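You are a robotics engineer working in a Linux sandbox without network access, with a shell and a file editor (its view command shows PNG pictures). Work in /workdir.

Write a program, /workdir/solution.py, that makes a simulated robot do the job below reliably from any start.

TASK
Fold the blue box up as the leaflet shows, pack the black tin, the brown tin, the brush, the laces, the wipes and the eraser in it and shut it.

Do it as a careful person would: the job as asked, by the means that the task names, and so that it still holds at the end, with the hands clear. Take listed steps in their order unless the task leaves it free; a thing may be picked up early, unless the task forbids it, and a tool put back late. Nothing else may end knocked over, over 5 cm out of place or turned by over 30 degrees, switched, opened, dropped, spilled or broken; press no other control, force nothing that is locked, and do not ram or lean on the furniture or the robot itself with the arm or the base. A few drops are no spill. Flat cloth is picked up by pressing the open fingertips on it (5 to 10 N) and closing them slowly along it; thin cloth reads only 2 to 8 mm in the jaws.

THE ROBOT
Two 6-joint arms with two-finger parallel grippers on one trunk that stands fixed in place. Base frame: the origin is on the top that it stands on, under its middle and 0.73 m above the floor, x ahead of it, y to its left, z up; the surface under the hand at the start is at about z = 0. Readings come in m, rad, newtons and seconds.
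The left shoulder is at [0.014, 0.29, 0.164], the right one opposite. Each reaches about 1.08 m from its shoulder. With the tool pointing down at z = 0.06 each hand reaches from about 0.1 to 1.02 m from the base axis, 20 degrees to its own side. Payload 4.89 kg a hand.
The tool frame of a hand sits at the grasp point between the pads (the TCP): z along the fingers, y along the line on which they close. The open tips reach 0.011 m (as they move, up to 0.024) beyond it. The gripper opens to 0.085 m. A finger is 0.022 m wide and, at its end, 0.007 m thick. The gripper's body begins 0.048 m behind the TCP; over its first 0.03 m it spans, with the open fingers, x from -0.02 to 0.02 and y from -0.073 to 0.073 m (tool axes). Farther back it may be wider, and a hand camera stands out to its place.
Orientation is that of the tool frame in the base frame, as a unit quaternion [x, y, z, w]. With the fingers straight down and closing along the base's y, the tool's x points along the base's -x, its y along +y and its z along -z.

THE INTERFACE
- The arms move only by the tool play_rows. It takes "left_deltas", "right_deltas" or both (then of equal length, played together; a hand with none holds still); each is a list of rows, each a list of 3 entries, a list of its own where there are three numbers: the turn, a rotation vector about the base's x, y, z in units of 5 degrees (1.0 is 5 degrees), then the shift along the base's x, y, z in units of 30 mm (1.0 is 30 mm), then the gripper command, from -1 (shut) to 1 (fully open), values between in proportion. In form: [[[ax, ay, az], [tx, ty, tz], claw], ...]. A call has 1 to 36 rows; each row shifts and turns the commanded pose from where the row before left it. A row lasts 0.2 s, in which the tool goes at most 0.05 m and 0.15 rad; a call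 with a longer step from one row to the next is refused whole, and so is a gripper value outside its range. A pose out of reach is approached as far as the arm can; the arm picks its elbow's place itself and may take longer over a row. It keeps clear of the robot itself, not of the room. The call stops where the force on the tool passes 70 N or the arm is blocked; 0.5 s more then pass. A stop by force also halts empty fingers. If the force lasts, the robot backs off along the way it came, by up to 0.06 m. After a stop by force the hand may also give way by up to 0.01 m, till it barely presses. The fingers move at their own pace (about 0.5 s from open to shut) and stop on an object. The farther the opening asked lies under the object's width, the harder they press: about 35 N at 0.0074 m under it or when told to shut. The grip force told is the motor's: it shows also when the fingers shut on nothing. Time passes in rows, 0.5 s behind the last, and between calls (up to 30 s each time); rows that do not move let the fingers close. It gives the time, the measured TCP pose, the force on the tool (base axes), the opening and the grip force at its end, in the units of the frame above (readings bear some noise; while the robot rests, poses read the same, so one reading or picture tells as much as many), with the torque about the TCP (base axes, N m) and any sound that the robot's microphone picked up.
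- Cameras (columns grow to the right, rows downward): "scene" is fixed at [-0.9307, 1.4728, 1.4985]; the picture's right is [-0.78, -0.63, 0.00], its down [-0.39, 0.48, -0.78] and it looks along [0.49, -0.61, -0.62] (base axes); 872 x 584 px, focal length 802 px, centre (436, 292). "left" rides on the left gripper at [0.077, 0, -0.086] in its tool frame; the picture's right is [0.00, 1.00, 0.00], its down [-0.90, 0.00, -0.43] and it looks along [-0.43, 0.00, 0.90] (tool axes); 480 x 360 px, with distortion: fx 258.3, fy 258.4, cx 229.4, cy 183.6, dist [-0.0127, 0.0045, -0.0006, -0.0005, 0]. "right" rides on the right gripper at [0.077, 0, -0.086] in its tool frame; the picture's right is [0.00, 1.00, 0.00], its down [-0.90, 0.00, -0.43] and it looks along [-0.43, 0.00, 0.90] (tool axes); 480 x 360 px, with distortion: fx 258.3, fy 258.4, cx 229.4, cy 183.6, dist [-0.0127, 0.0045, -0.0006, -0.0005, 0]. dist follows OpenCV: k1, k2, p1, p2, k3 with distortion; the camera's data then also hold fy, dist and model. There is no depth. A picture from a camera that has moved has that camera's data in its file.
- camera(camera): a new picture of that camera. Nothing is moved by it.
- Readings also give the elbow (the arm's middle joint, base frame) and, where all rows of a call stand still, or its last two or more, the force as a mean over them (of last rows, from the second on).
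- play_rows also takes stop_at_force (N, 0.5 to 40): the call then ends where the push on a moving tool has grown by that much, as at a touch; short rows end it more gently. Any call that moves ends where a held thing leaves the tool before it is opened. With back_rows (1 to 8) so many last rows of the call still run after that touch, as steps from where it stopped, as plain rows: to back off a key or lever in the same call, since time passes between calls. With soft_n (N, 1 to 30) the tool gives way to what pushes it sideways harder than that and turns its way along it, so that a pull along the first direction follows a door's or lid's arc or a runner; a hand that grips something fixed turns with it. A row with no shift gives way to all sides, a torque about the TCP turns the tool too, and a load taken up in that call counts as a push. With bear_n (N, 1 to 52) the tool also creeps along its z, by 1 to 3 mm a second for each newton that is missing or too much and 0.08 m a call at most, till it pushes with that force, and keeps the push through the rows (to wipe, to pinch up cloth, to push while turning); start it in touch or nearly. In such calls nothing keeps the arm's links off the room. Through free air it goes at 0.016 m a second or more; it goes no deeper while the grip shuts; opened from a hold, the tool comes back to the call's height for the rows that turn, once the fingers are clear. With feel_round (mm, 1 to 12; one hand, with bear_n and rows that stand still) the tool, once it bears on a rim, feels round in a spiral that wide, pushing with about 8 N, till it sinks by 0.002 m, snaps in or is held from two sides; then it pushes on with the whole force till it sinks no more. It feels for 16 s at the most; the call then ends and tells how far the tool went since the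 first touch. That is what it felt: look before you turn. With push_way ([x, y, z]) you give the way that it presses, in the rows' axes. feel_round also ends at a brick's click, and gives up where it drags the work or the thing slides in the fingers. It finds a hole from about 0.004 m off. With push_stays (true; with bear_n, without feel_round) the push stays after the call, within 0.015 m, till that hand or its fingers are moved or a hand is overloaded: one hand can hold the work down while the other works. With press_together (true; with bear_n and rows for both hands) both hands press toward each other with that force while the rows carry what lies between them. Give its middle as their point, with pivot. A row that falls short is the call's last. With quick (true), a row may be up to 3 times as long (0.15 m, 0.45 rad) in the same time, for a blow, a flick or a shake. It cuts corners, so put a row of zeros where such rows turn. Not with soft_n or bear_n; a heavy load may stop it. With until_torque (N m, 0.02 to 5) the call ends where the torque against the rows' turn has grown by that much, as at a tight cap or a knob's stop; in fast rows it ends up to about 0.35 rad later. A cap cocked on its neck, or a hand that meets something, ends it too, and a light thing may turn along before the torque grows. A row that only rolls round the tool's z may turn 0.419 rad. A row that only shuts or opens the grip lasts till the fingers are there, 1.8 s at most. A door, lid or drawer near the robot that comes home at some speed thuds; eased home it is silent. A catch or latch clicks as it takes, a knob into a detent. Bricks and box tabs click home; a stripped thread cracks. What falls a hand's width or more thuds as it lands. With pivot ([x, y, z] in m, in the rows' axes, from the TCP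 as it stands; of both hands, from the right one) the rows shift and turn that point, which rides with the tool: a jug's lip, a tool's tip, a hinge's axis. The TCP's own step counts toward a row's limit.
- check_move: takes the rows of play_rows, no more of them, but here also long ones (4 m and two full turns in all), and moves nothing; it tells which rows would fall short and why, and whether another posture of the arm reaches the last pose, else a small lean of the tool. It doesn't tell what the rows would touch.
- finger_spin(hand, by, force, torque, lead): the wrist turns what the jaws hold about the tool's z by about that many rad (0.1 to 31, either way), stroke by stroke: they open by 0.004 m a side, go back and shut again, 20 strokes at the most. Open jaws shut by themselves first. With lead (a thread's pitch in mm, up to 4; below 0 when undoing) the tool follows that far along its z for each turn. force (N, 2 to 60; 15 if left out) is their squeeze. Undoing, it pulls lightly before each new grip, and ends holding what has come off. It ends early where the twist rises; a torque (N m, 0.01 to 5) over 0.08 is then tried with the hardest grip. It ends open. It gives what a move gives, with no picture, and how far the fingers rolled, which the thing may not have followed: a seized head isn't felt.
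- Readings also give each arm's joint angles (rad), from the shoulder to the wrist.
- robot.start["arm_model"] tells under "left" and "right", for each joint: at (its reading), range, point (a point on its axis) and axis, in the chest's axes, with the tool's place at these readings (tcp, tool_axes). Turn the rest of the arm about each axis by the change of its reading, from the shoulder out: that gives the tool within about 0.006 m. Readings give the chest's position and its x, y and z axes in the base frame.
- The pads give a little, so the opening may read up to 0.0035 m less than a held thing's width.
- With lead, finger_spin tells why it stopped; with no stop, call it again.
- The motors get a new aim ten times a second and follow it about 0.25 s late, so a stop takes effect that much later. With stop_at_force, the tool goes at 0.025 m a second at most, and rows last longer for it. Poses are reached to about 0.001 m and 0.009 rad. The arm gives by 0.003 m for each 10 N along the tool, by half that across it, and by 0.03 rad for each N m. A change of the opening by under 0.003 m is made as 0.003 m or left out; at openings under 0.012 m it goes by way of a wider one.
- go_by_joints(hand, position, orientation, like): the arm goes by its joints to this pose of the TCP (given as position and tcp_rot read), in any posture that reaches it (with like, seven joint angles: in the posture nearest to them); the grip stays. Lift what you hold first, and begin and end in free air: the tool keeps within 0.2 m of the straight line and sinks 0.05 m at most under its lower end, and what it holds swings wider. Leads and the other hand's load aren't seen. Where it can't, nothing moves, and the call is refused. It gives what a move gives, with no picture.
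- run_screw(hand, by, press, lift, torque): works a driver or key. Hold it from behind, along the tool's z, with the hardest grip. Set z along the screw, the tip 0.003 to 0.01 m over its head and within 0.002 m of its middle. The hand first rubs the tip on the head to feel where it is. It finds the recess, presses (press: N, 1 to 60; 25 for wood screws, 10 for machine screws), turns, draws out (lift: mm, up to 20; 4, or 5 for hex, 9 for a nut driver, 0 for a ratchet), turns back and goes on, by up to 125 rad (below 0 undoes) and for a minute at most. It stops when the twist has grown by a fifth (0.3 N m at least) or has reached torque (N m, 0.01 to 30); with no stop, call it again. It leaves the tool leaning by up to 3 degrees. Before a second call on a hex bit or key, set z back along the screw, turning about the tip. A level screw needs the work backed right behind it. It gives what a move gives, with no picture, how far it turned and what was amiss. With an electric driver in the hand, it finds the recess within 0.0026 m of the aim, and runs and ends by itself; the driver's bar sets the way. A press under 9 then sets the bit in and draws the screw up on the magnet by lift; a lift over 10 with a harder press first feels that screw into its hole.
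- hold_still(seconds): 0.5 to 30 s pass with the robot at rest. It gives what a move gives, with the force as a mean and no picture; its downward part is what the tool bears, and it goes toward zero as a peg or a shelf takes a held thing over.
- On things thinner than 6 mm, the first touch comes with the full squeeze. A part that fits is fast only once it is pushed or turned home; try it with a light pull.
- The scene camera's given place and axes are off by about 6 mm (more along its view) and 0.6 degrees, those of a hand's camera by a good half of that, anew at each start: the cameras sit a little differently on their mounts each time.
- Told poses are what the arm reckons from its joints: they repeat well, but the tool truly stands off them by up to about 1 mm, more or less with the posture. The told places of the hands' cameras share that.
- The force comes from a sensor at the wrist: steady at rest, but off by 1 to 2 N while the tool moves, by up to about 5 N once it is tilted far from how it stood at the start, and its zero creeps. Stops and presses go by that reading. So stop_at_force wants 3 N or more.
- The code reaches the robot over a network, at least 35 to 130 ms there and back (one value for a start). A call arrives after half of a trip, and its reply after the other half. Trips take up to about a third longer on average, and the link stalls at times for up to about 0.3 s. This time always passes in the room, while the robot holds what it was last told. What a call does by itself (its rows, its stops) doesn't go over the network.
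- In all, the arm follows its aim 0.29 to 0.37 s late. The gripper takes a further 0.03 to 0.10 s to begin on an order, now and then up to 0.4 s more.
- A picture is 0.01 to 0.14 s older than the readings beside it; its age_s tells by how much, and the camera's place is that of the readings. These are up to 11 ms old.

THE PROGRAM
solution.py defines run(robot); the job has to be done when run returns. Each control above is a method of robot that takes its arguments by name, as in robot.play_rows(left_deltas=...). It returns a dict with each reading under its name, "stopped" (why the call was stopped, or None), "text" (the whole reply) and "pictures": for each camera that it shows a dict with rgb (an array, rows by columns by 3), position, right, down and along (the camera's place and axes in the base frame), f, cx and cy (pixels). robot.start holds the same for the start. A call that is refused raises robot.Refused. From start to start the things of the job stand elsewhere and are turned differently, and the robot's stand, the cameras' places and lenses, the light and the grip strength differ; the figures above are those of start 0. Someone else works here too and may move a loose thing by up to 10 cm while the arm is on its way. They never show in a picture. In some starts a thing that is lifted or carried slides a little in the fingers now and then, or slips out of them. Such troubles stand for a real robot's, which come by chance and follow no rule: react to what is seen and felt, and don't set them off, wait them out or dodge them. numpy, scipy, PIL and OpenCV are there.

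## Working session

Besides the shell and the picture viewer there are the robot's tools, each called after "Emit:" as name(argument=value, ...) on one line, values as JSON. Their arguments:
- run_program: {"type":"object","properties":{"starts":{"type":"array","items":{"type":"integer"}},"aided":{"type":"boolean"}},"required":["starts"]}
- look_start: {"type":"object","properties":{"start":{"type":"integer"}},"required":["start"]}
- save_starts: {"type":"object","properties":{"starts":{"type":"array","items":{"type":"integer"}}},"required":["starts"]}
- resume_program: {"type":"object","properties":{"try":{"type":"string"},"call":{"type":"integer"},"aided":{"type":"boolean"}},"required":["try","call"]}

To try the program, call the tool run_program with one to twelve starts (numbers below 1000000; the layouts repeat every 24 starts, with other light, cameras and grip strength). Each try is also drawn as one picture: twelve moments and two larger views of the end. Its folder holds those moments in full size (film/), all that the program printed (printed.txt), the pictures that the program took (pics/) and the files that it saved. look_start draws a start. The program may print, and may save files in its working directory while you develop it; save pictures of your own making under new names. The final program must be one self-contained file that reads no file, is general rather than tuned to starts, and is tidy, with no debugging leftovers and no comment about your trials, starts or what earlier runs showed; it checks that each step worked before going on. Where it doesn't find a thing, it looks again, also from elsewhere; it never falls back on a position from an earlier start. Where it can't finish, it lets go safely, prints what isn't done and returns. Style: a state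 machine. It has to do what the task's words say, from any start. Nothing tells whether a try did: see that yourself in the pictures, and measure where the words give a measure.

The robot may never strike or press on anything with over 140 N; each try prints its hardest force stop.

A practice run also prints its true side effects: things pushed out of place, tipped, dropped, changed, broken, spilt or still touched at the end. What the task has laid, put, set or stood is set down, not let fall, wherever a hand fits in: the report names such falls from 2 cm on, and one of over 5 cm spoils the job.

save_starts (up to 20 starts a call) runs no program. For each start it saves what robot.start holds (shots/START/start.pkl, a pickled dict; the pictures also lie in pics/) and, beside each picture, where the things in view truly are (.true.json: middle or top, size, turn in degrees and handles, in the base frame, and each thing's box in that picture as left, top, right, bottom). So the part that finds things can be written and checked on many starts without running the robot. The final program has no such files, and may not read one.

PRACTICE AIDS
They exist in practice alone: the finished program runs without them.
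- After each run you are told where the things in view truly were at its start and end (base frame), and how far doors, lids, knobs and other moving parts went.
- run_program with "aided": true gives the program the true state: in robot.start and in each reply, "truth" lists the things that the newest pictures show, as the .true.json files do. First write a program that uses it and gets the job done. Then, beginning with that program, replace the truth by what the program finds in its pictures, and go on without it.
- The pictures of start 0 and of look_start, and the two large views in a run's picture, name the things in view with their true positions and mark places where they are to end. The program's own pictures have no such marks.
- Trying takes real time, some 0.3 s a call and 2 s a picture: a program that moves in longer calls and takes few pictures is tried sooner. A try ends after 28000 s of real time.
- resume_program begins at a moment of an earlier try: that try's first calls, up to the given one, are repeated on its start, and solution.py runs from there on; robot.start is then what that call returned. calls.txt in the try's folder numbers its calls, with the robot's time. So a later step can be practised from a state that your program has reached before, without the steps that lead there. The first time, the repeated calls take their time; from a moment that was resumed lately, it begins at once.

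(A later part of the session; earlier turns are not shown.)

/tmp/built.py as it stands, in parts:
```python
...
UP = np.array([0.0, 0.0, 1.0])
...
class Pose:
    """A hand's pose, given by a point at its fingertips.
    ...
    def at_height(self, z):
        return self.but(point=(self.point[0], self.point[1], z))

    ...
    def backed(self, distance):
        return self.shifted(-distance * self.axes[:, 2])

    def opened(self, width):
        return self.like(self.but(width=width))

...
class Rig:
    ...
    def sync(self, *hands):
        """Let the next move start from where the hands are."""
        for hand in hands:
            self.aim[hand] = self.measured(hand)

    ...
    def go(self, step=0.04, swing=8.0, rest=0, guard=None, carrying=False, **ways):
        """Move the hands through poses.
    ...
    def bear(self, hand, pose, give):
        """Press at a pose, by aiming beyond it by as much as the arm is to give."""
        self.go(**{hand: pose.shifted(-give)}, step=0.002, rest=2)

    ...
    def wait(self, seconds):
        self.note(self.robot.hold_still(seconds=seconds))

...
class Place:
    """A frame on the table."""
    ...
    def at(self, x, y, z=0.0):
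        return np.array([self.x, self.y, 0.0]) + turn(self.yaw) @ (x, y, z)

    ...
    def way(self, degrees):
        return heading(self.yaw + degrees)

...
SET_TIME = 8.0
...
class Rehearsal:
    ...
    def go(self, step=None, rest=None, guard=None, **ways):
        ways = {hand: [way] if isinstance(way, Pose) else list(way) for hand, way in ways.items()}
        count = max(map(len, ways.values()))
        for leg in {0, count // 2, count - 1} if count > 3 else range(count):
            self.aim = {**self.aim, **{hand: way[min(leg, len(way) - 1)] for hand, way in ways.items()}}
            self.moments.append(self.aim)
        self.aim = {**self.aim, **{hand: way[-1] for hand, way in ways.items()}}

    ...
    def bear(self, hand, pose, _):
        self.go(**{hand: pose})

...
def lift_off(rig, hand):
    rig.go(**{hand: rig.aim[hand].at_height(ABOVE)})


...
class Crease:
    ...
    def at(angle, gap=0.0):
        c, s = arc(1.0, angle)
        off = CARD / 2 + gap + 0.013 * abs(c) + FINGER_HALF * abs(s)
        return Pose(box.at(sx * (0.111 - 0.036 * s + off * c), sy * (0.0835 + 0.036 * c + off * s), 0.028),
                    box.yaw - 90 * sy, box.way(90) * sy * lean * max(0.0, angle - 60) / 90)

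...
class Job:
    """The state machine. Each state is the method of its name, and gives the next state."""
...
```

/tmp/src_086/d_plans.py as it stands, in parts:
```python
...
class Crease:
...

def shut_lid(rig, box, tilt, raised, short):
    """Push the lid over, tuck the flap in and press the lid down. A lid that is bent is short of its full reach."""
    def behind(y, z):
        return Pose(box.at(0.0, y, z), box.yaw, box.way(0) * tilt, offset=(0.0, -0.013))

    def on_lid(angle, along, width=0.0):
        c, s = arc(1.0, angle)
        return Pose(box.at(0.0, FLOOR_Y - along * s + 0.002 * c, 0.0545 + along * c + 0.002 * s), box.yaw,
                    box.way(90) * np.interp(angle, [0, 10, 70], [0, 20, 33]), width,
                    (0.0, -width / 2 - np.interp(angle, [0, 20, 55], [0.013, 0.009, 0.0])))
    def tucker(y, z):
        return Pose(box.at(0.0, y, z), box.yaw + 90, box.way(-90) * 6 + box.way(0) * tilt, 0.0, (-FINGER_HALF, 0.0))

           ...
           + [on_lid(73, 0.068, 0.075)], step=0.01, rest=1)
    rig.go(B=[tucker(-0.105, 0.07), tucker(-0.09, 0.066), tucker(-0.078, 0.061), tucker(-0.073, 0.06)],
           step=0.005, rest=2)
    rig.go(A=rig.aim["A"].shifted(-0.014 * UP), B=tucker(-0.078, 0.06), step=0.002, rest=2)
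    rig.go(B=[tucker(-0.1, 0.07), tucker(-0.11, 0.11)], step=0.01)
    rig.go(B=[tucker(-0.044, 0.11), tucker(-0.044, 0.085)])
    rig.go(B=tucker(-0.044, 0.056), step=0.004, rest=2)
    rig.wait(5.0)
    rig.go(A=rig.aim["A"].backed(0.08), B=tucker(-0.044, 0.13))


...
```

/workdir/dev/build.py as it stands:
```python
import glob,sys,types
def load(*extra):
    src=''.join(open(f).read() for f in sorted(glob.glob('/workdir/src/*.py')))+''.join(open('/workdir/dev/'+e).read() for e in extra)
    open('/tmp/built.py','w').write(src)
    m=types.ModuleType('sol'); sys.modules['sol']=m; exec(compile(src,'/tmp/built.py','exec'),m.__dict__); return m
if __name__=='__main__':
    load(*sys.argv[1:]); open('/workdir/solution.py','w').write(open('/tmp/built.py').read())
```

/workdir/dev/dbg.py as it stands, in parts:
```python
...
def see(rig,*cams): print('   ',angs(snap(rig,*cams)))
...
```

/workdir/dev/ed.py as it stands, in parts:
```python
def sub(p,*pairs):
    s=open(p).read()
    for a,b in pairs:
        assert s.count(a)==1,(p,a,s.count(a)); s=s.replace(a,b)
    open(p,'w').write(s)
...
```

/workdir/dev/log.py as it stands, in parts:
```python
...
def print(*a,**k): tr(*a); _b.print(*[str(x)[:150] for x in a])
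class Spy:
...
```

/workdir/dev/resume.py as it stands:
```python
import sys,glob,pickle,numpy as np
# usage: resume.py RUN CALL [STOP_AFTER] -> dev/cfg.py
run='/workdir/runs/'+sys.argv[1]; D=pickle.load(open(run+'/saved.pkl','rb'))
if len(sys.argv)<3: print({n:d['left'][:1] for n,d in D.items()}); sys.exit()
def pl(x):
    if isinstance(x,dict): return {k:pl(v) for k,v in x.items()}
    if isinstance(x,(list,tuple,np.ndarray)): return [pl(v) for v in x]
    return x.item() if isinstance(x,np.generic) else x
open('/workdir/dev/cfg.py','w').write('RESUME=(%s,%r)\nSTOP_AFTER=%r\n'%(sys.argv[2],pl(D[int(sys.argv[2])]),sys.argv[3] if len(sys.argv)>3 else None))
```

View /tmp/m.png

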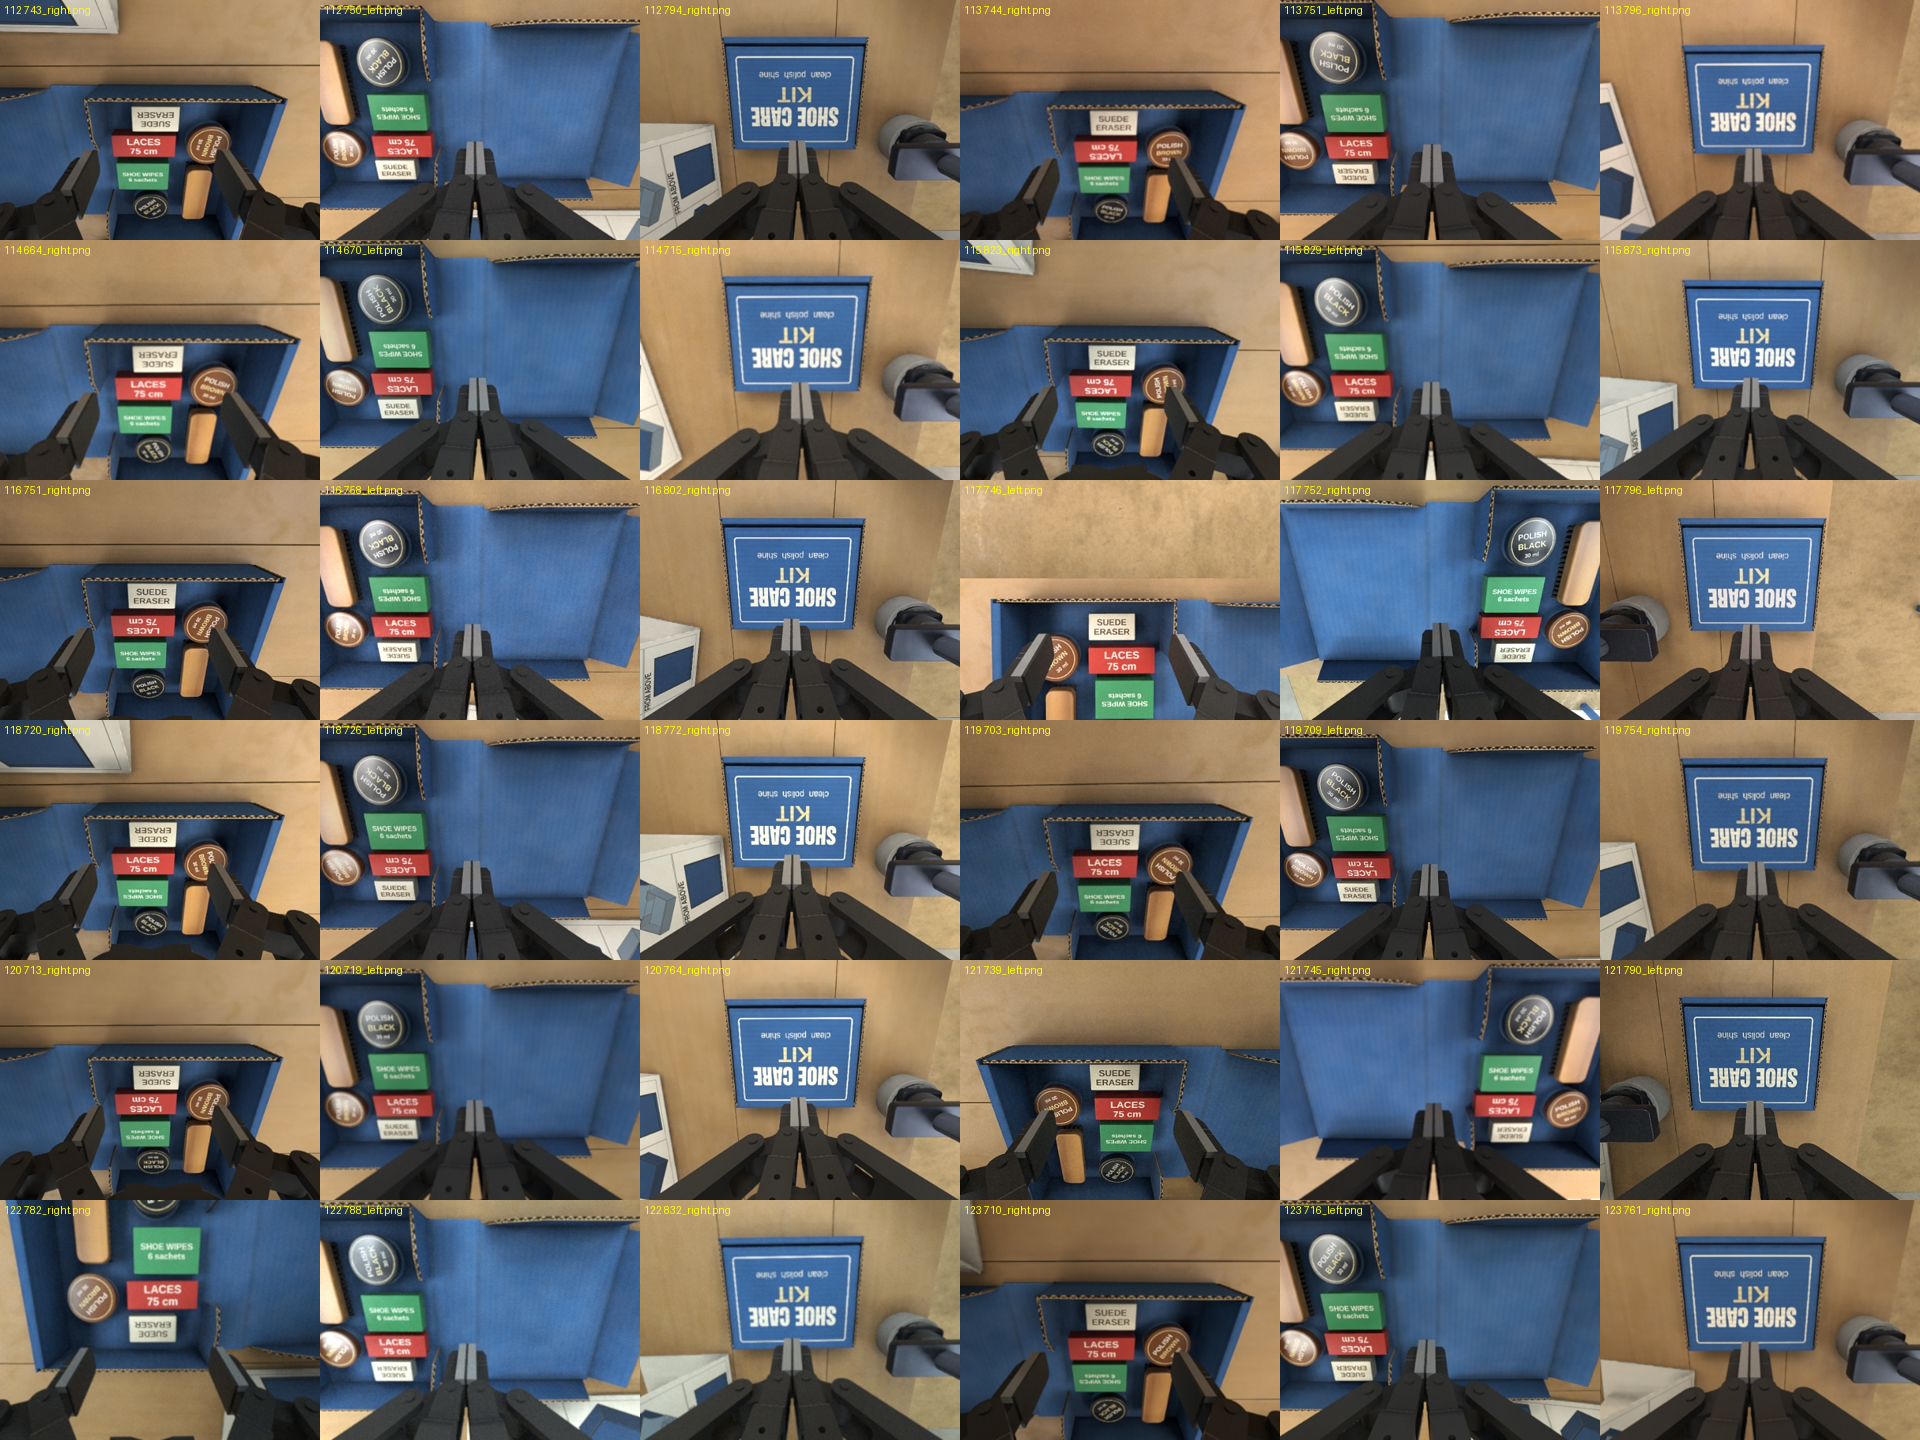

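```bash
cd /workdir && python dev/build.py dbg.py log.py && grep -h "lock_front\|press\|ease" runs/078_start25/trace.txt | cut -c1-190 | tail -28
```

```text
   323 ease 6 A*(191 64 -10.0 y-81 l14 w30) d(1.9 -2.2 14.5) F(0 0 41) w31.6 B(188 -48 58.0 y9 l0 w30) d(0.6 1.9 1.6) F(-1 0 4) w30.0 WT:10 IW:86 
   324 ease 6 A*(191 64 -10.0 y-81 l14 w30) d(1.9 -2.2 14.5) F(0 0 40) w31.6 B(188 -48 51.0 y9 l0 w30) d(0.7 1.5 3.3) F(-1 2 8) w30.5 IW:96 
   325 ease 6 A*(191 64 -10.0 y-81 l14 w30) d(1.9 -2.2 14.4) F(0 -0 41) w31.6 B(188 -48 44.0 y9 l0 w30) d(0.8 2.9 5.3) F(-4 3 16) w31.3 WT:11 IW:103 
   326 ease  A*(191 64 -10.0 y-81 l14 w30) d(1.9 -2.2 14.5) F(1 -0 41) w31.6 B*(188 -48 44.0 y9 l0 w30) d(0.5 2.5 3.3) F(-2 2 10) w30.8 IW:108 
   327 ease 5 A*(191 64 -10.0 y-81 l14 w30) d(1.9 -2.2 14.4) F(0 -0 40) w31.6 B(188 -48 38.0 y9 l0 w30) d(0.7 2.9 5.5) F(-4 3 15) w31.6 WT:14 IW:112 
   328 ease  A*(191 64 -10.0 y-81 l14 w30) d(2.0 -2.2 14.5) F(1 -0 41) w31.6 B*(188 -48 38.0 y9 l0 w30) d(0.8 2.5 3.8) F(-2 3 10) w31.3 FW:90 IW:115 
   329 ease 6 A*(191 64 -10.0 y-81 l14 w30) d(2.0 -2.4 14.5) F(0 -0 41) w31.6 B(188 -48 32.0 y9 l0 w30) d(0.9 2.5 5.7) F(-3 3 15) w32.4 WT:19 IW:118 
   330 ease  A*(191 64 -10.0 y-81 l14 w30) d(2.0 -2.4 14.5) F(0 -1 40) w31.6 B*(188 -48 32.0 y9 l0 w30) d(0.8 2.3 3.7) F(-2 3 11) w31.6 WT:21 IW:120 
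   331 ease 3 A*(191 64 -10.0 y-81 l14 w30) d(2.3 -2.2 15.2) F(0 1 4) w30.0 B(192 -77 30.0 y9 l0 w26) d(1.0 1.8 2.1) F(0 1 1) w26.5 WT:20 IW:122 
   332 ease 2 A*(193 62 5.2 y-81 l14 w30) d(-0.1 -0.3 0.1) F(1 -0 4) w30.0 B(192 -77 30.0 y9 l0 w26) d(0.6 0.9 2.2) F(2 4 4) w25.9 IW:124 
   333 ease 4 A*(193 62 5.2 y-81 l14 w30) d(-0.1 -0.4 0.1) F(1 -1 5) w30.0 B(192 -77 28.0 y9 l0 w22) d(0.3 1.4 2.4) F(0 6 6) w23.2 WT:22 IW:126 
   334 ease 4 A*(193 62 5.2 y-81 l14 w30) d(-0.1 -0.4 0.0) F(0 -2 4) w30.0 B(192 -77 26.0 y9 l0 w18) d(0.2 1.7 2.6) F(1 7 6) w20.5 WT:30 
   335 ease 4 A*(193 62 5.2 y-81 l14 w30) d(-0.1 -0.4 0.0) F(1 -2 5) w30.0 B(192 -77 24.0 y9 l0 w14) d(0.1 1.4 2.4) F(-1 4 7) w15.9 WT:42 IW:123 
   336 ease 4 A*(193 62 5.2 y-81 l14 w30) d(-0.1 -0.3 0.0) F(1 -2 4) w30.0 B(192 -74 20.5 y9 l0 w7) d(0.5 -0.7 4.0) F(0 -3 11) w10.0 WT:56 IW:122 
   339 press 2 A(285 -53 66.0 y-171 l20 w0) d(-0.9 0.1 -1.0) F(1 0 2) w0.0 B*(192 -74 20.5 y9 l0 w7) d(0.6 -0.9 3.4) F(0 -3 10) w9.2 
   340 press 15 A(282 -54 41.0 y-171 l20 w0) d(2.6 0.6 16.6) F(-7 10 45) w0.0 B*(192 -74 20.5 y9 l0 w7) d(0.9 -1.1 0.7) F(2 -3 2) w10.0 WT:83 IW:97 RS:89 click, click
   341 press  A*(282 -54 41.0 y-171 l20 w0) d(2.8 0.2 16.3) F(-6 9 44) w0.0 B*(192 -74 20.5 y9 l0 w7) d(1.0 -1.1 0.5) F(3 -3 2) w10.0 LS:89 WT:86 IW:95 
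   342 press 3 A(285 -53 66.0 y-171 l20 w0) d(1.5 0.1 0.4) F(1 -1 1) w0.0 
   343 press 2 A(284 -51 66.0 y-171 l20 w0) d(1.5 -0.1 0.5) F(1 -1 1) w0.0 
   344 press 17 A(281 -51 38.0 y-171 l20 w0) d(2.9 0.9 14.4) F(-0 9 39) w0.0 B*(192 -74 20.5 y9 l0 w7) d(-0.2 -1.6 0.2) F(1 -4 2) w10.5 WT:87 IW:94 
   345 press  A*(281 -51 38.0 y-171 l20 w0) d(2.9 0.5 13.9) F(-1 6 40) w0.0 WT:91 IW:90 box 201 14 2 
   346 press 3 A(284 -51 66.0 y-171 l20 w0) d(-0.2 0.9 0.1) F(2 0 1) w0.0 box 199 15 2 
```

Emit:
run_program(starts=[123], aided=true)

```text
start 123: the program ran to its end; ended at 1280 s after 709 calls; force stops 0; side effects: none; picture: runs/087_start123/film.png
truly, at the start (base frame, m): blue box middle [0.104, 0.184, 0.002], turned -8.0 degrees; black tin middle [0.074, -0.107, 0.011], turned 138.0 degrees; blue box inside top [0.104, 0.185, 0.003], turned -8.0 degrees; brown tin middle [0.043, -0.225, 0.011], turned -31.0 degrees; brush middle [0.239, -0.119, 0.012], turned -162.0 degrees; wipes middle [0.267, -0.026, 0.01], turned -78.0 degrees; eraser middle [0.341, -0.084, 0.009], turned -124.0 degrees; finished boot middle [0.637, -0.36, 0.045], turned -82.0 degrees; leaflet middle [0.462, 0.26, 0.133], turned -98.0 degrees; blue box right front ear middle [0.22, 0.054, 0.002], turned to -0.0 degrees (shut 90.0, open 0.0); blue box right side middle [0.236, 0.166, 0.002], turned to 0.0 degrees (shut 90.0, open 0.0); leaflet middle [0.644, -0.78, 0.133], turned -90.0 degrees
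truly, at the end (base frame, m): blue box wall top middle [0.219, -0.173, 0.055], turned to 84.9 degrees (shut 90.0, open 0.0); blue box front wall middle [0.219, -0.176, 0.028], turned to 89.5 degrees (shut 90.0, open 0.0); blue box inner wall middle [0.219, -0.169, 0.029], turned to 94.3 degrees (shut 90.0, open 0.0); blue box lid flap middle [0.219, -0.164, 0.029], turned to 86.2 degrees (shut 90.0, open 0.0); leaflet middle [0.462, 0.26, 0.133], turned -98.0 degrees; blue box lid middle [0.219, -0.082, 0.053], turned to 93.5 degrees (shut 90.0, open 0.0); blue box right lid wing middle [0.319, -0.085, 0.032], turned to 93.5 degrees (shut 90.0, open 0.0); blue box right side middle [0.325, -0.089, 0.028], turned to 89.5 degrees (shut 90.0, open 0.0); blue box left lid wing middle [0.117, -0.085, 0.032], turned to 91.7 degrees (shut 90.0, open 0.0); blue box left side middle [0.112, -0.089, 0.028], turned to 89.5 degrees (shut 90.0, open 0.0); blue box back wall middle [0.219, -0.001, 0.028], turned to 87.7 degrees (shut 90.0, open 0.0); finished boot middle [0.637, -0.36, 0.045], turned -82.0 degrees
truly, parts that move: blue box right front ear turns from 90 (shut) to 0 (open) degrees: -0 at the start, -3 to 142.9 on the way, 89.6 at the end; blue box right side turns from 90 (shut) to 0 (open) degrees: 0 at the start, 0 to 136 on the way, 89.5 at the end; blue box right back ear turns from 90 (shut) to 0 (open) degrees: 0 at the start, -2.9 to 151.6 on the way, 89.5 at the end; blue box inner wall turns from 90 (shut) to 0 (open) degrees: -0 at the start, -0 to 125.7 on the way, 94.3 at the end; blue box wall top turns from 90 (shut) to 0 (open) degrees: -0 at the start, -2.6 to 91.2 on the way, 84.9 at the end; blue box front wall turns from 90 (shut) to 0 (open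) degrees: -0 at the start, -0.1 to 90.8 on the way, 89.5 at the end; blue box back wall turns from 90 (shut) to 0 (open) degrees: -0 at the start, -0.3 to 87.7 on the way, 87.7 at the end; blue box left side turns from 90 (shut) to 0 (open) degrees: 0 at the start, 0 to 134.2 on the way, 89.5 at the end
The box is folded, packed and shut.
```

```bash
cd /workdir; grep -B12 "fold tabs" runs/087_start123/trace.txt | grep "look" ; awk '/fold tabs/{f=1} /fold far wing/{f=0} f' runs/087_start123/trace.txt | grep "press\|look\|let_go\|lift_off" | cut -c1-200; grep -o "^ *[0-9]* [a-z_]* .*WT:[0-9.]*" runs/087_start123/trace.txt | awk '{print $1,$2,$NF}' | tail -14 | tr '\n' ';'; python dev/resume.py 087_start123; for r in runs/078_start*; do echo -n "$r: "; awk '/fold tabs/{f=1} /fold far wing/{f=0} f' $r/trace.txt | grep "press" | grep -o "F([^)]*)\|WT:[0-9]*" | awk '/WT/{printf "%s ",$0}'; grep -B12 "fold tabs" $r/trace.txt | grep -o "err([^)]*)" | tail -1; done
```

```text
    look 197,17,8.7 err(-0.7 1.4 -0.3) | 9.0 0 FW:50.7 IW:25.3 LBE:88.9 LFE:89 LS:79.3 RBE:89.4 RFE:84.5 RS:79.7 WT:1.1
   407 lift_off 3 A(191 64 100.0 y-81 l14 w30) d(-0.7 0.5 -1.4) F(0 -1 -1) w28.9 B*(191 -71 20.5 y9 l0 w7) d(1.0 -0.1 2.4) F(0 -4 11) w9.2 WT:60 LS:88 
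   409 press 2 A(283 -50 66.0 y-171 l20 w0) d(-0.7 1.2 -1.1) F(1 -1 0) w0.0 B*(191 -71 20.5 y9 l0 w7) d(1.0 -0.1 2.3) F(1 -1 11) w9.2 
   410 press 15 A(281 -51 41.0 y-171 l20 w0) d(1.8 1.0 16.3) F(-5 9 44) w0.0 B*(191 -71 20.5 y9 l0 w7) d(1.0 -0.9 0.4) F(3 -4 4) w9.9 IW:99 WT:81 click, click
   411 press  A*(281 -51 41.0 y-171 l20 w0) d(2.0 0.7 16.0) F(-4 8 44) w0.0 B*(191 -71 20.5 y9 l0 w7) d(1.1 -0.8 0.1) F(3 -3 4) w9.9 RS:89 IW:97 WT:84 LS:89 
   412 press 3 A(283 -50 66.0 y-171 l20 w0) d(-0.4 -0.1 0.6) F(0 -1 0) w0.0 
   413 press 2 A(283 -48 66.0 y-171 l20 w0) d(-0.3 0.0 0.3) F(0 -1 0) w0.0 
   414 press 17 A(280 -48 38.0 y-171 l20 w0) d(1.7 1.1 14.2) F(-4 9 40) w0.0 B*(191 -71 20.5 y9 l0 w7) d(0.5 -1.5 -0.3) F(0 -5 3) w9.9 IW:95 WT:85 
   415 press  A*(280 -48 38.0 y-171 l20 w0) d(2.0 0.3 13.8) F(-2 8 38) w0.0 B*(191 -71 20.5 y9 l0 w7) d(0.8 -1.4 -0.6) F(0 -5 2) w10.5 IW:91 WT:89 box 201 16 3 
   416 press 3 A(283 -48 66.0 y-171 l20 w0) d(-0.4 1.0 -0.1) F(1 -0 1) w0.0 box 199 17 2 
   417 press 2 A(283 -49 66.0 y-171 l20 w0) d(-0.1 0.9 -0.1) F(0 -0 1) w0.0 
   418 press 17 A(280 -49 38.0 y-171 l20 w0) d(2.4 0.9 13.6) F(-2 12 39) w0.0 B*(191 -71 20.5 y9 l0 w7) d(0.6 -1.6 -0.7) F(0 -6 2) w10.5 IW:90 WT:90 
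   419 press  A*(280 -49 38.0 y-171 l20 w0) d(2.8 0.1 13.8) F(-1 9 38) w0.0 B*(191 -71 20.5 y9 l0 w7) d(0.8 -1.6 -0.8) F(-0 -5 2) w10.5 IW:89 WT:91 box 201 16 3 
   420 press 3 A(283 -49 66.0 y-171 l20 w0) d(0.4 0.3 -1.3) F(0 -1 0) w0.0 box 199 17 2 
   421 lift_off 1 A(283 -49 100.0 y-171 l20 w0) d(0.1 0.2 -1.2) F(0 -1 0) w0.0 
   422 let_go 3 B(191 -71 20.9 y9 l0 w30) d(0.6 -0.5 -1.8) F(-1 1 0) w29.9 WT:90 
   423 let_go 3 B(191 -71 100.0 y9 l0 w30) d(-0.2 -0.4 -1.4) F(0 -0 -0) w29.9 
    look 198,17,8.1 err(-0.9 0.9 0.1) | 8.0 0 FW:89.5 IW:89.7 LBE:88.8 LFE:89.6 LS:89.3 RBE:89.3 RFE:89.6 RS:89.3 WT:89.5
   441 let_go 3 B(303 -32 30.0 y105 l0 w40) d(-0.7 0.5 0.0) F(-1 -0 0) w40.1 
   442 let_go 2 B(303 -32 100.0 y105 l0 w40) d(-0.4 0.9 0.4) F(-0 -0 -1) w40.1 
    look 198,-60,15.2 err(-0.7 0.8 0.2) | 15.0 0 FW:89.5 IW:89.8 LBE:88.7 LFE:89.6 LS:89.3 RBE:89.3 RFE:89.6 RS:89.6 WT:89.5
415 press WT:89;418 press WT:90;419 press WT:91;422 let_go WT:90;look 198,17,8.1 WT:89.5;look 198,-60,15.2 WT:89.5;look 198,-61,15.2 WT:89.4;look 199,-61,15.2 WT:89.3;look 219,-90,0.2 WT:89.2;look 218,-91,0.0 WT:89.1;676 raise_bac WT:89;684 shut_lid WT:86;695 shut_lid WT:85;look 217,-88,0.1 WT:84.9;{30: ['far side'], 45: ['far side'], 60: ['far side'], 75: ['far side'], 90: ['far side'], 105: ['far side'], 137: ['near side'], 158: ['near side'], 190: ['far back ear'], 213: ['far back ear'], 239: ['far front ear'], 265: ['near back ear'], 291: ['near front ear'], 317: ['inner wall'], 349: ['front wall'], 377: ['tabs'], 433: ['far wing'], 452: ['far wing'], 484: ['near wing'], 516: ['flap'], 535: ['flap'], 567: ['black tin'], 582: ['brown tin'], 597: ['brush'], 612: ['laces'], 628: ['wipes'], 643: ['eraser'], 658: ['lid'], 707: []}
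runs/078_start25: WT:83 WT:86 WT:87 WT:91 err(-0.5 -1.1 0.5)
runs/078_start26: WT:90 WT:92 WT:95 err(-0.2 1.5 -0.3)
runs/078_start27: WT:86 WT:90 WT:91 WT:94 err(0.4 -0.4 0.0)
runs/078_start28: WT:82 WT:85 WT:86 WT:91 err(0.7 1.4 0.1)
runs/078_start29: WT:85 WT:90 WT:91 WT:95 err(-0.5 1.7 -0.1)
runs/078_start31: WT:86 WT:90 WT:91 WT:94 err(-1.9 1.3 -0.1)
runs/078_start32: WT:81 WT:84 WT:85 WT:90 err(-1.6 2.4 0.3)
runs/078_start34: WT:85 WT:90 WT:91 WT:94 err(0.4 1.8 -0.5)
runs/078_start35: WT:81 WT:83 WT:86 WT:92 err(1.0 1.7 -0.5)
runs/078_start36: WT:89 WT:92 WT:93 WT:95 err(0.5 1.3 0.4)
runs/078_start42: WT:90 WT:92 WT:95 err(0.4 -0.4 -0.1)
runs/078_start45: WT:90 WT:92 WT:95 err(0.7 -1.1 0.0)
```

```bash
cd /workdir && tail -16 runs/086_start123/calls.txt | tr '\n' ';'; cat > dev/x7.py <<'EOF'

def run(robot):
    global JOB
    JOB=Job(Spy(robot)); rig=JOB.cell; see(rig,'scene','A','B'); rig.T=rig.robot.T
    fw=rig.T['blue box front wall']['centre']; box=Place(fw[0],fw[1]+0.0865+0.0015,0.0)
    rig.aim={h:p.opened(w) for (h,p),w in zip(rig.aim.items(),(0.075,0.0))}
    seat = Pose(box.at(0.0, -0.083, 0.068), box.yaw + 90, box.way(90) * 4)
    rig.go(A=rig.aim["A"].backed(0.08), B=rig.aim["B"].at_height(0.07)); see(rig,'B')
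    rig.go(B=seat)
    rig.sync("B")
    rig.bear("B", seat.at_height(0.057), 0.012 * UP); see(rig,'B')
    rig.wait(SET_TIME); see(rig,'B')
    lift_off(rig, "B"); see(rig,'B'); rig.wait(30); see(rig,'B','A','scene')
    _b.print('\n'.join(t[:170] for t in TRACE if 'F(' in t))
EOF
python dev/build.py dbg.py log.py x7.py; grep hold_still runs/086_start123/calls.txt | tail -1
```

```text
693 1262.4 s play_rows;694 1265.0 s play_rows;695 1270.6 s hold_still;696 1271.6 s play_rows;697 1271.7 s check_move;698 1274.0 s play_rows;699 1274.1 s check_move;700 1279.1 s play_rows;701 1279.2 s camera;702 1279.3 s check_move;703 1282.3 s play_rows;704 1282.4 s check_move;705 1284.8 s play_rows;706 1284.9 s camera;707 1290.0 s check_move;708 1292.4 s play_rows;695 1270.6 s hold_still
```

Emit:
resume_program(try="086_start123", call=695, aided=true)

```text
start 123: the program ran to its end; ended at 1317 s after 16 calls; force stops 0; side effects: none; picture: runs/088_start123/film.png
truly, at the start (base frame, m): blue box middle [0.104, 0.184, 0.002], turned -8.0 degrees; black tin middle [0.074, -0.107, 0.011], turned 138.0 degrees; blue box inside top [0.104, 0.185, 0.003], turned -8.0 degrees; brown tin middle [0.043, -0.225, 0.011], turned -31.0 degrees; brush middle [0.239, -0.119, 0.012], turned -162.0 degrees; wipes middle [0.267, -0.026, 0.01], turned -78.0 degrees; eraser middle [0.341, -0.084, 0.009], turned -124.0 degrees; finished boot middle [0.637, -0.36, 0.045], turned -82.0 degrees; leaflet middle [0.462, 0.26, 0.133], turned -98.0 degrees; blue box right front ear middle [0.22, 0.054, 0.002], turned to -0.0 degrees (shut 90.0, open 0.0); blue box right side middle [0.236, 0.166, 0.002], turned to 0.0 degrees (shut 90.0, open 0.0); leaflet middle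 [0.644, -0.78, 0.133], turned -90.0 degrees
truly, at the end (base frame, m): blue box wall top middle [0.218, -0.174, 0.055], turned to 91.0 degrees (shut 90.0, open 0.0); blue box lid flap middle [0.218, -0.167, 0.029], turned to 86.2 degrees (shut 90.0, open 0.0); blue box inner wall middle [0.218, -0.171, 0.028], turned to 89.4 degrees (shut 90.0, open 0.0); blue box front wall middle [0.218, -0.177, 0.028], turned to 89.5 degrees (shut 90.0, open 0.0); blue box back wall middle [0.218, -0.003, 0.028], turned to 88.8 degrees (shut 90.0, open 0.0); blue box lid middle [0.218, -0.084, 0.053], turned to 92.5 degrees (shut 90.0, open 0.0); blue box left front ear middle [0.141, -0.174, 0.028], turned to 89.6 degrees (shut 90.0, open 0.0); blue box left lid wing middle [0.117, -0.087, 0.032], turned to 92.8 degrees (shut 90.0, open 0.0); blue box right lid wing middle [0.318, -0.088, 0.032], turned to 95.0 degrees (shut 90.0, open 0.0); blue box left side middle [0.111, -0.09, 0.028], turned to 89.4 degrees (shut 90.0, open 0.0); blue box right side middle [0.325, -0.091, 0.028], turned to 89.4 degrees (shut 90.0, open 0.0); leaflet middle [0.462, 0.26, 0.133], turned -98.0 degrees
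truly, parts that move: blue box right front ear turns from 90 (shut) to 0 (open) degrees: -0 at the start, -3.9 to 143.8 on the way, 89.6 at the end; blue box right side turns from 90 (shut) to 0 (open) degrees: 0 at the start, 0 to 136.5 on the way, 89.4 at the end; blue box right back ear turns from 90 (shut) to 0 (open) degrees: 0 at the start, -3.8 to 152.2 on the way, 89.7 at the end; blue box inner wall turns from 90 (shut) to 0 (open) degrees: -0 at the start, -0 to 126.5 on the way, 89.4 at the end; blue box wall top turns from 90 (shut) to 0 (open) degrees: -0 at the start, -2.6 to 91.1 on the way, 91 at the end; blue box front wall turns from 90 (shut) to 0 (open) degrees: -0 at the start, -0.2 to 91 on the way, 89.5 at the end; blue box back wall turns from 90 (shut) to 0 (open) degrees: -0 at the start, -0.4 to 90.4 on the way, 88.8 at the end; blue box left side turns from 90 (shut) to 0 (open) degrees: 0 at the start, 0 to 134.6 on the way, 89.4 at the end
    BW:90 FW:89.5 IW:97.6 LFE:89.6 LW:92.8 LS:89.3 LID:91 FLAP:89.2 RW:95 RS:89.3 WT:81.5
    BW:89.7 FW:89.5 IW:97.6 LFE:89.6 LW:92.8 LS:89.3 LID:91.3 FLAP:88.9 RW:95 RS:89.3 WT:81.5
    BW:89.5 FW:90.5 IW:89.8 LFE:90 LW:92.8 LS:89.4 LID:91.9 RW:95 RS:89.4 WT:90.7
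    BW:88.9 FW:90.5 IW:89.5 LFE:90 LW:92.8 LS:89.4 LID:92.5 FLAP:86.2 RW:95 RS:89.4 WT:91.1
    BW:88.8 FW:89.5 IW:89.4 LFE:89.6 LW:92.8 LS:89.4 LID:92.5 FLAP:86.2 RW:95 RS:89.4 WT:91
    BW:88.8 FW:89.5 IW:89.4 LFE:89.6 LW:92.8 LS:89.4 LID:92.5 FLAP:86.2 RW:95 RS:89.4 WT:91
   4 run 2 A(218 8 111.2 y-0 l33 w75) d(-0.7 -1.0 -2.7) F(0 -1 -2) w75.5 B(218 -146 70.0 y90 l8 w0) d(0.0 -0.2 -0.1) F(-1 1 -0) w0.0 WT:82 BW:90 FLAP:89 IW:98 FW:90 LID:9
   6 run 2 B(218 -172 68.0 y90 l4 w0) d(1.0 0.4 0.8) F(-1 0 -0) w0.0 
   7 run 14 B(218 -172 45.0 y90 l4 w0) d(0.4 1.3 11.0) F(-4 -3 34) w0.0 WT:91 FLAP:87 IW:90 FW:90 
   9 run  B*(218 -172 45.0 y90 l4 w0) d(0.6 1.4 10.9) F(-3 -2 34) w0.0 LID:92 
   11 lift_off 2 B(218 -172 100.0 y90 l4 w0) d(-1.4 0.0 -0.8) F(-1 -0 0) w0.0 BW:89 FW:90
```

```bash
cd /workdir && python - <<'EOF'
import sys; sys.path.insert(0,'dev')
from ed import sub
sub('src/d_plans.py',
('''    rig.go(A=rig.aim["A"].backed(0.08), B=tucker(-0.044, 0.13))
''','''    rig.go(A=rig.aim["A"].backed(0.08), B=tucker(-0.044, 0.07))
    seat_front_wall(rig, box)
'''),
('''def shut_lid(rig, box, tilt, raised, short):
''','''def seat_front_wall(rig, box):
    """Press the front wall's top flat, since holding that wall eases its tabs up a little."""
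    over = Pose(box.at(0.0, -0.083, 0.068), box.yaw + 90, box.way(90) * 4)
    rig.go(B=over)
    rig.sync("B")
    rig.bear("B", over.at_height(0.057), 0.012 * UP)
    rig.wait(SET_TIME)
    rig.go(B=over.at_height(0.13))


def shut_lid(rig, box, tilt, raised, short):
'''))
EOF
awk 'length>120' src/*.py; (OMP_NUM_THREADS=1 timeout 560 python dev/sim.py "range(0,12)" > /tmp/s1.txt 2>&1 & OMP_NUM_THREADS=1 timeout 560 python dev/sim.py "range(12,24)" > /tmp/s2.txt 2>&1; wait); grep -hv "^The box is" /tmp/s1.txt /tmp/s2.txt | sed 's/ f28 f31 f20 f13//' | cut -c1-150; python dev/build.py; md5sum solution.py
```

```text
0 fB18 DA50 fA16 DB63 fB27 r24 l11 DB67 fB10 fA17 DB67 fA14 s18 5 left [] calls 452 rows 3522 31s
1 fB27 fA24 DB63 fB23 r24 l11 DB67 fB10 fA17 DB34 fA14 s18 2 left [] calls 409 rows 3201 15s
2 fB17 DB31 fB24 DB21 fA16 DB21 f28 f28 f20 f13 r24 l11 DB33 fB10 fA17 DB63 fA14 s18 5 left [] calls 464 rows 3662 33s
3 fB17 DB21 fA16 DB13 f28 f18 f20 f13 fB27 r24 l11 DB29 fB10 fA17 DB67 fA14 s18 5 left [] calls 451 rows 3544 28s
4 fB13 DA38 fA16 DB44 fB27 r24 l11 DB67 fB10 fA17 DB67 fA14 s18 5 left [] calls 451 rows 3550 25s
5 fB27 DB43 fA16 DB63 fB27 r24 l11 DB67 fB10 fA17 DB63 fA14 s18 4 left [] calls 441 rows 3474 20s
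6 n10 fB9 DB17 fA16 DB17 f25 f28 f20 f13 fB27 r24 l11 DB39 fB10 fA17 DB67 fA14 s18 7 left [] calls 466 rows 3588 31s
7 fB12 DA41 fA16 DB50 fB24 r24 l11 DB67 fB10 fA17 DB67 fA14 s18 4 left [] calls 442 rows 3474 30s
8 fB12 DB17 fA16 DB63 fB27 r24 l11 DB67 fB10 fA17 DB67 fA14 s18 6 left [] calls 461 rows 3631 28s
9 fB20 DB32 fA16 DB63 fB27 r24 l11 DB67 fB10 fA17 DB67 fA14 s18 4 left [] calls 441 rows 3470 38s
10 fB14 DB30 fB11 DB60 fA16 DB60 f28 f20 f20 f13 r24 l11 DB67 fB10 fA17 DB28 fA14 s18 5 left [] calls 463 rows 3657 41s
11 fB22 fA17 DB53 fB27 r24 l11 DB67 fB10 fA17 DB67 fA14 s18 4 left [] calls 431 rows 3394 26s
12 fB16 DB15 fA16 DB63 fB24 r24 l11 DB67 fB10 fA17 DB48 fA14 s18 5 left [] calls 452 rows 3593 21s
13 fB22 DA38 fA16 DB42 fB27 r24 l11 DB50 fB10 fA17 DB40 fA14 s18 5 left [] calls 450 rows 3602 23s
14 fB11 DA37 fA16 DB37 fB27 r24 l11 DB67 fB10 fA17 DB67 fA14 s18 4 left [] calls 444 rows 3547 22s
15 n10 fB11 DB31 fB22 DB38 fA16 DB38 r24 l11 DB52 fB10 fA17 DB67 fA14 s18 6 left [] calls 471 rows 3774 28s
16 fB22 DB44 fA16 DB44 fB27 r24 l11 DB54 fB10 fA17 DB55 fA14 s18 4 left [] calls 443 rows 3469 30s
17 fB23 DB50 fA16 DB63 f28 f27 f20 f13 fB27 r24 l11 DB61 fB10 fA17 DB34 fA14 s18 4 left [] calls 441 rows 3443 23s
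18 n10 fA19 fB17 DB63 fB27 r24 l11 DB67 fB10 fA17 DB67 fA14 s18 4 left [] calls 422 rows 3293 17s
19 n10 fB8 DB31 fB24 DB57 fA16 DB47 r24 l11 DB55 fB10 fA17 DB67 fA14 s18 7 left [] calls 479 rows 3870 29s
20 fB14 DB28 fB27 DB63 fA16 DB63 r24 l11 DB67 fB10 fA17 DB67 fA14 s18 6 left [] calls 474 rows 3686 31s
21 fB27 DB58 fA16 DB63 fB27 r24 l11 DB67 fB10 fA17 DB67 fA14 s18 3 left [] calls 431 rows 3424 31s
22 fB17 DB30 fA16 DB27 f20 f20 f20 f13 fB27 r24 l10 DB37 fB10 fA17 DB38 fA14 s18 3 left [] calls 430 rows 3330 41s
23 fB20 DA44 fA16 DB63 fB27 r24 l11 DB67 fB10 fA17 DB62 fA14 s18 4 left [] calls 444 rows 3537 42s
9ea9170073a4f0f97f7d58d22d16fd45  solution.py
```

```bash
cd /workdir && cp solution.py /tmp/solution_089.py && rm -rf /tmp/src_089 && cp -r src /tmp/src_089 && python -m pyflakes solution.py 2>&1 | head; grep -n "open(\|pickle\|truth\|start [0-9]" solution.py | head
```

```text
python3.13: No module named pyflakes
```

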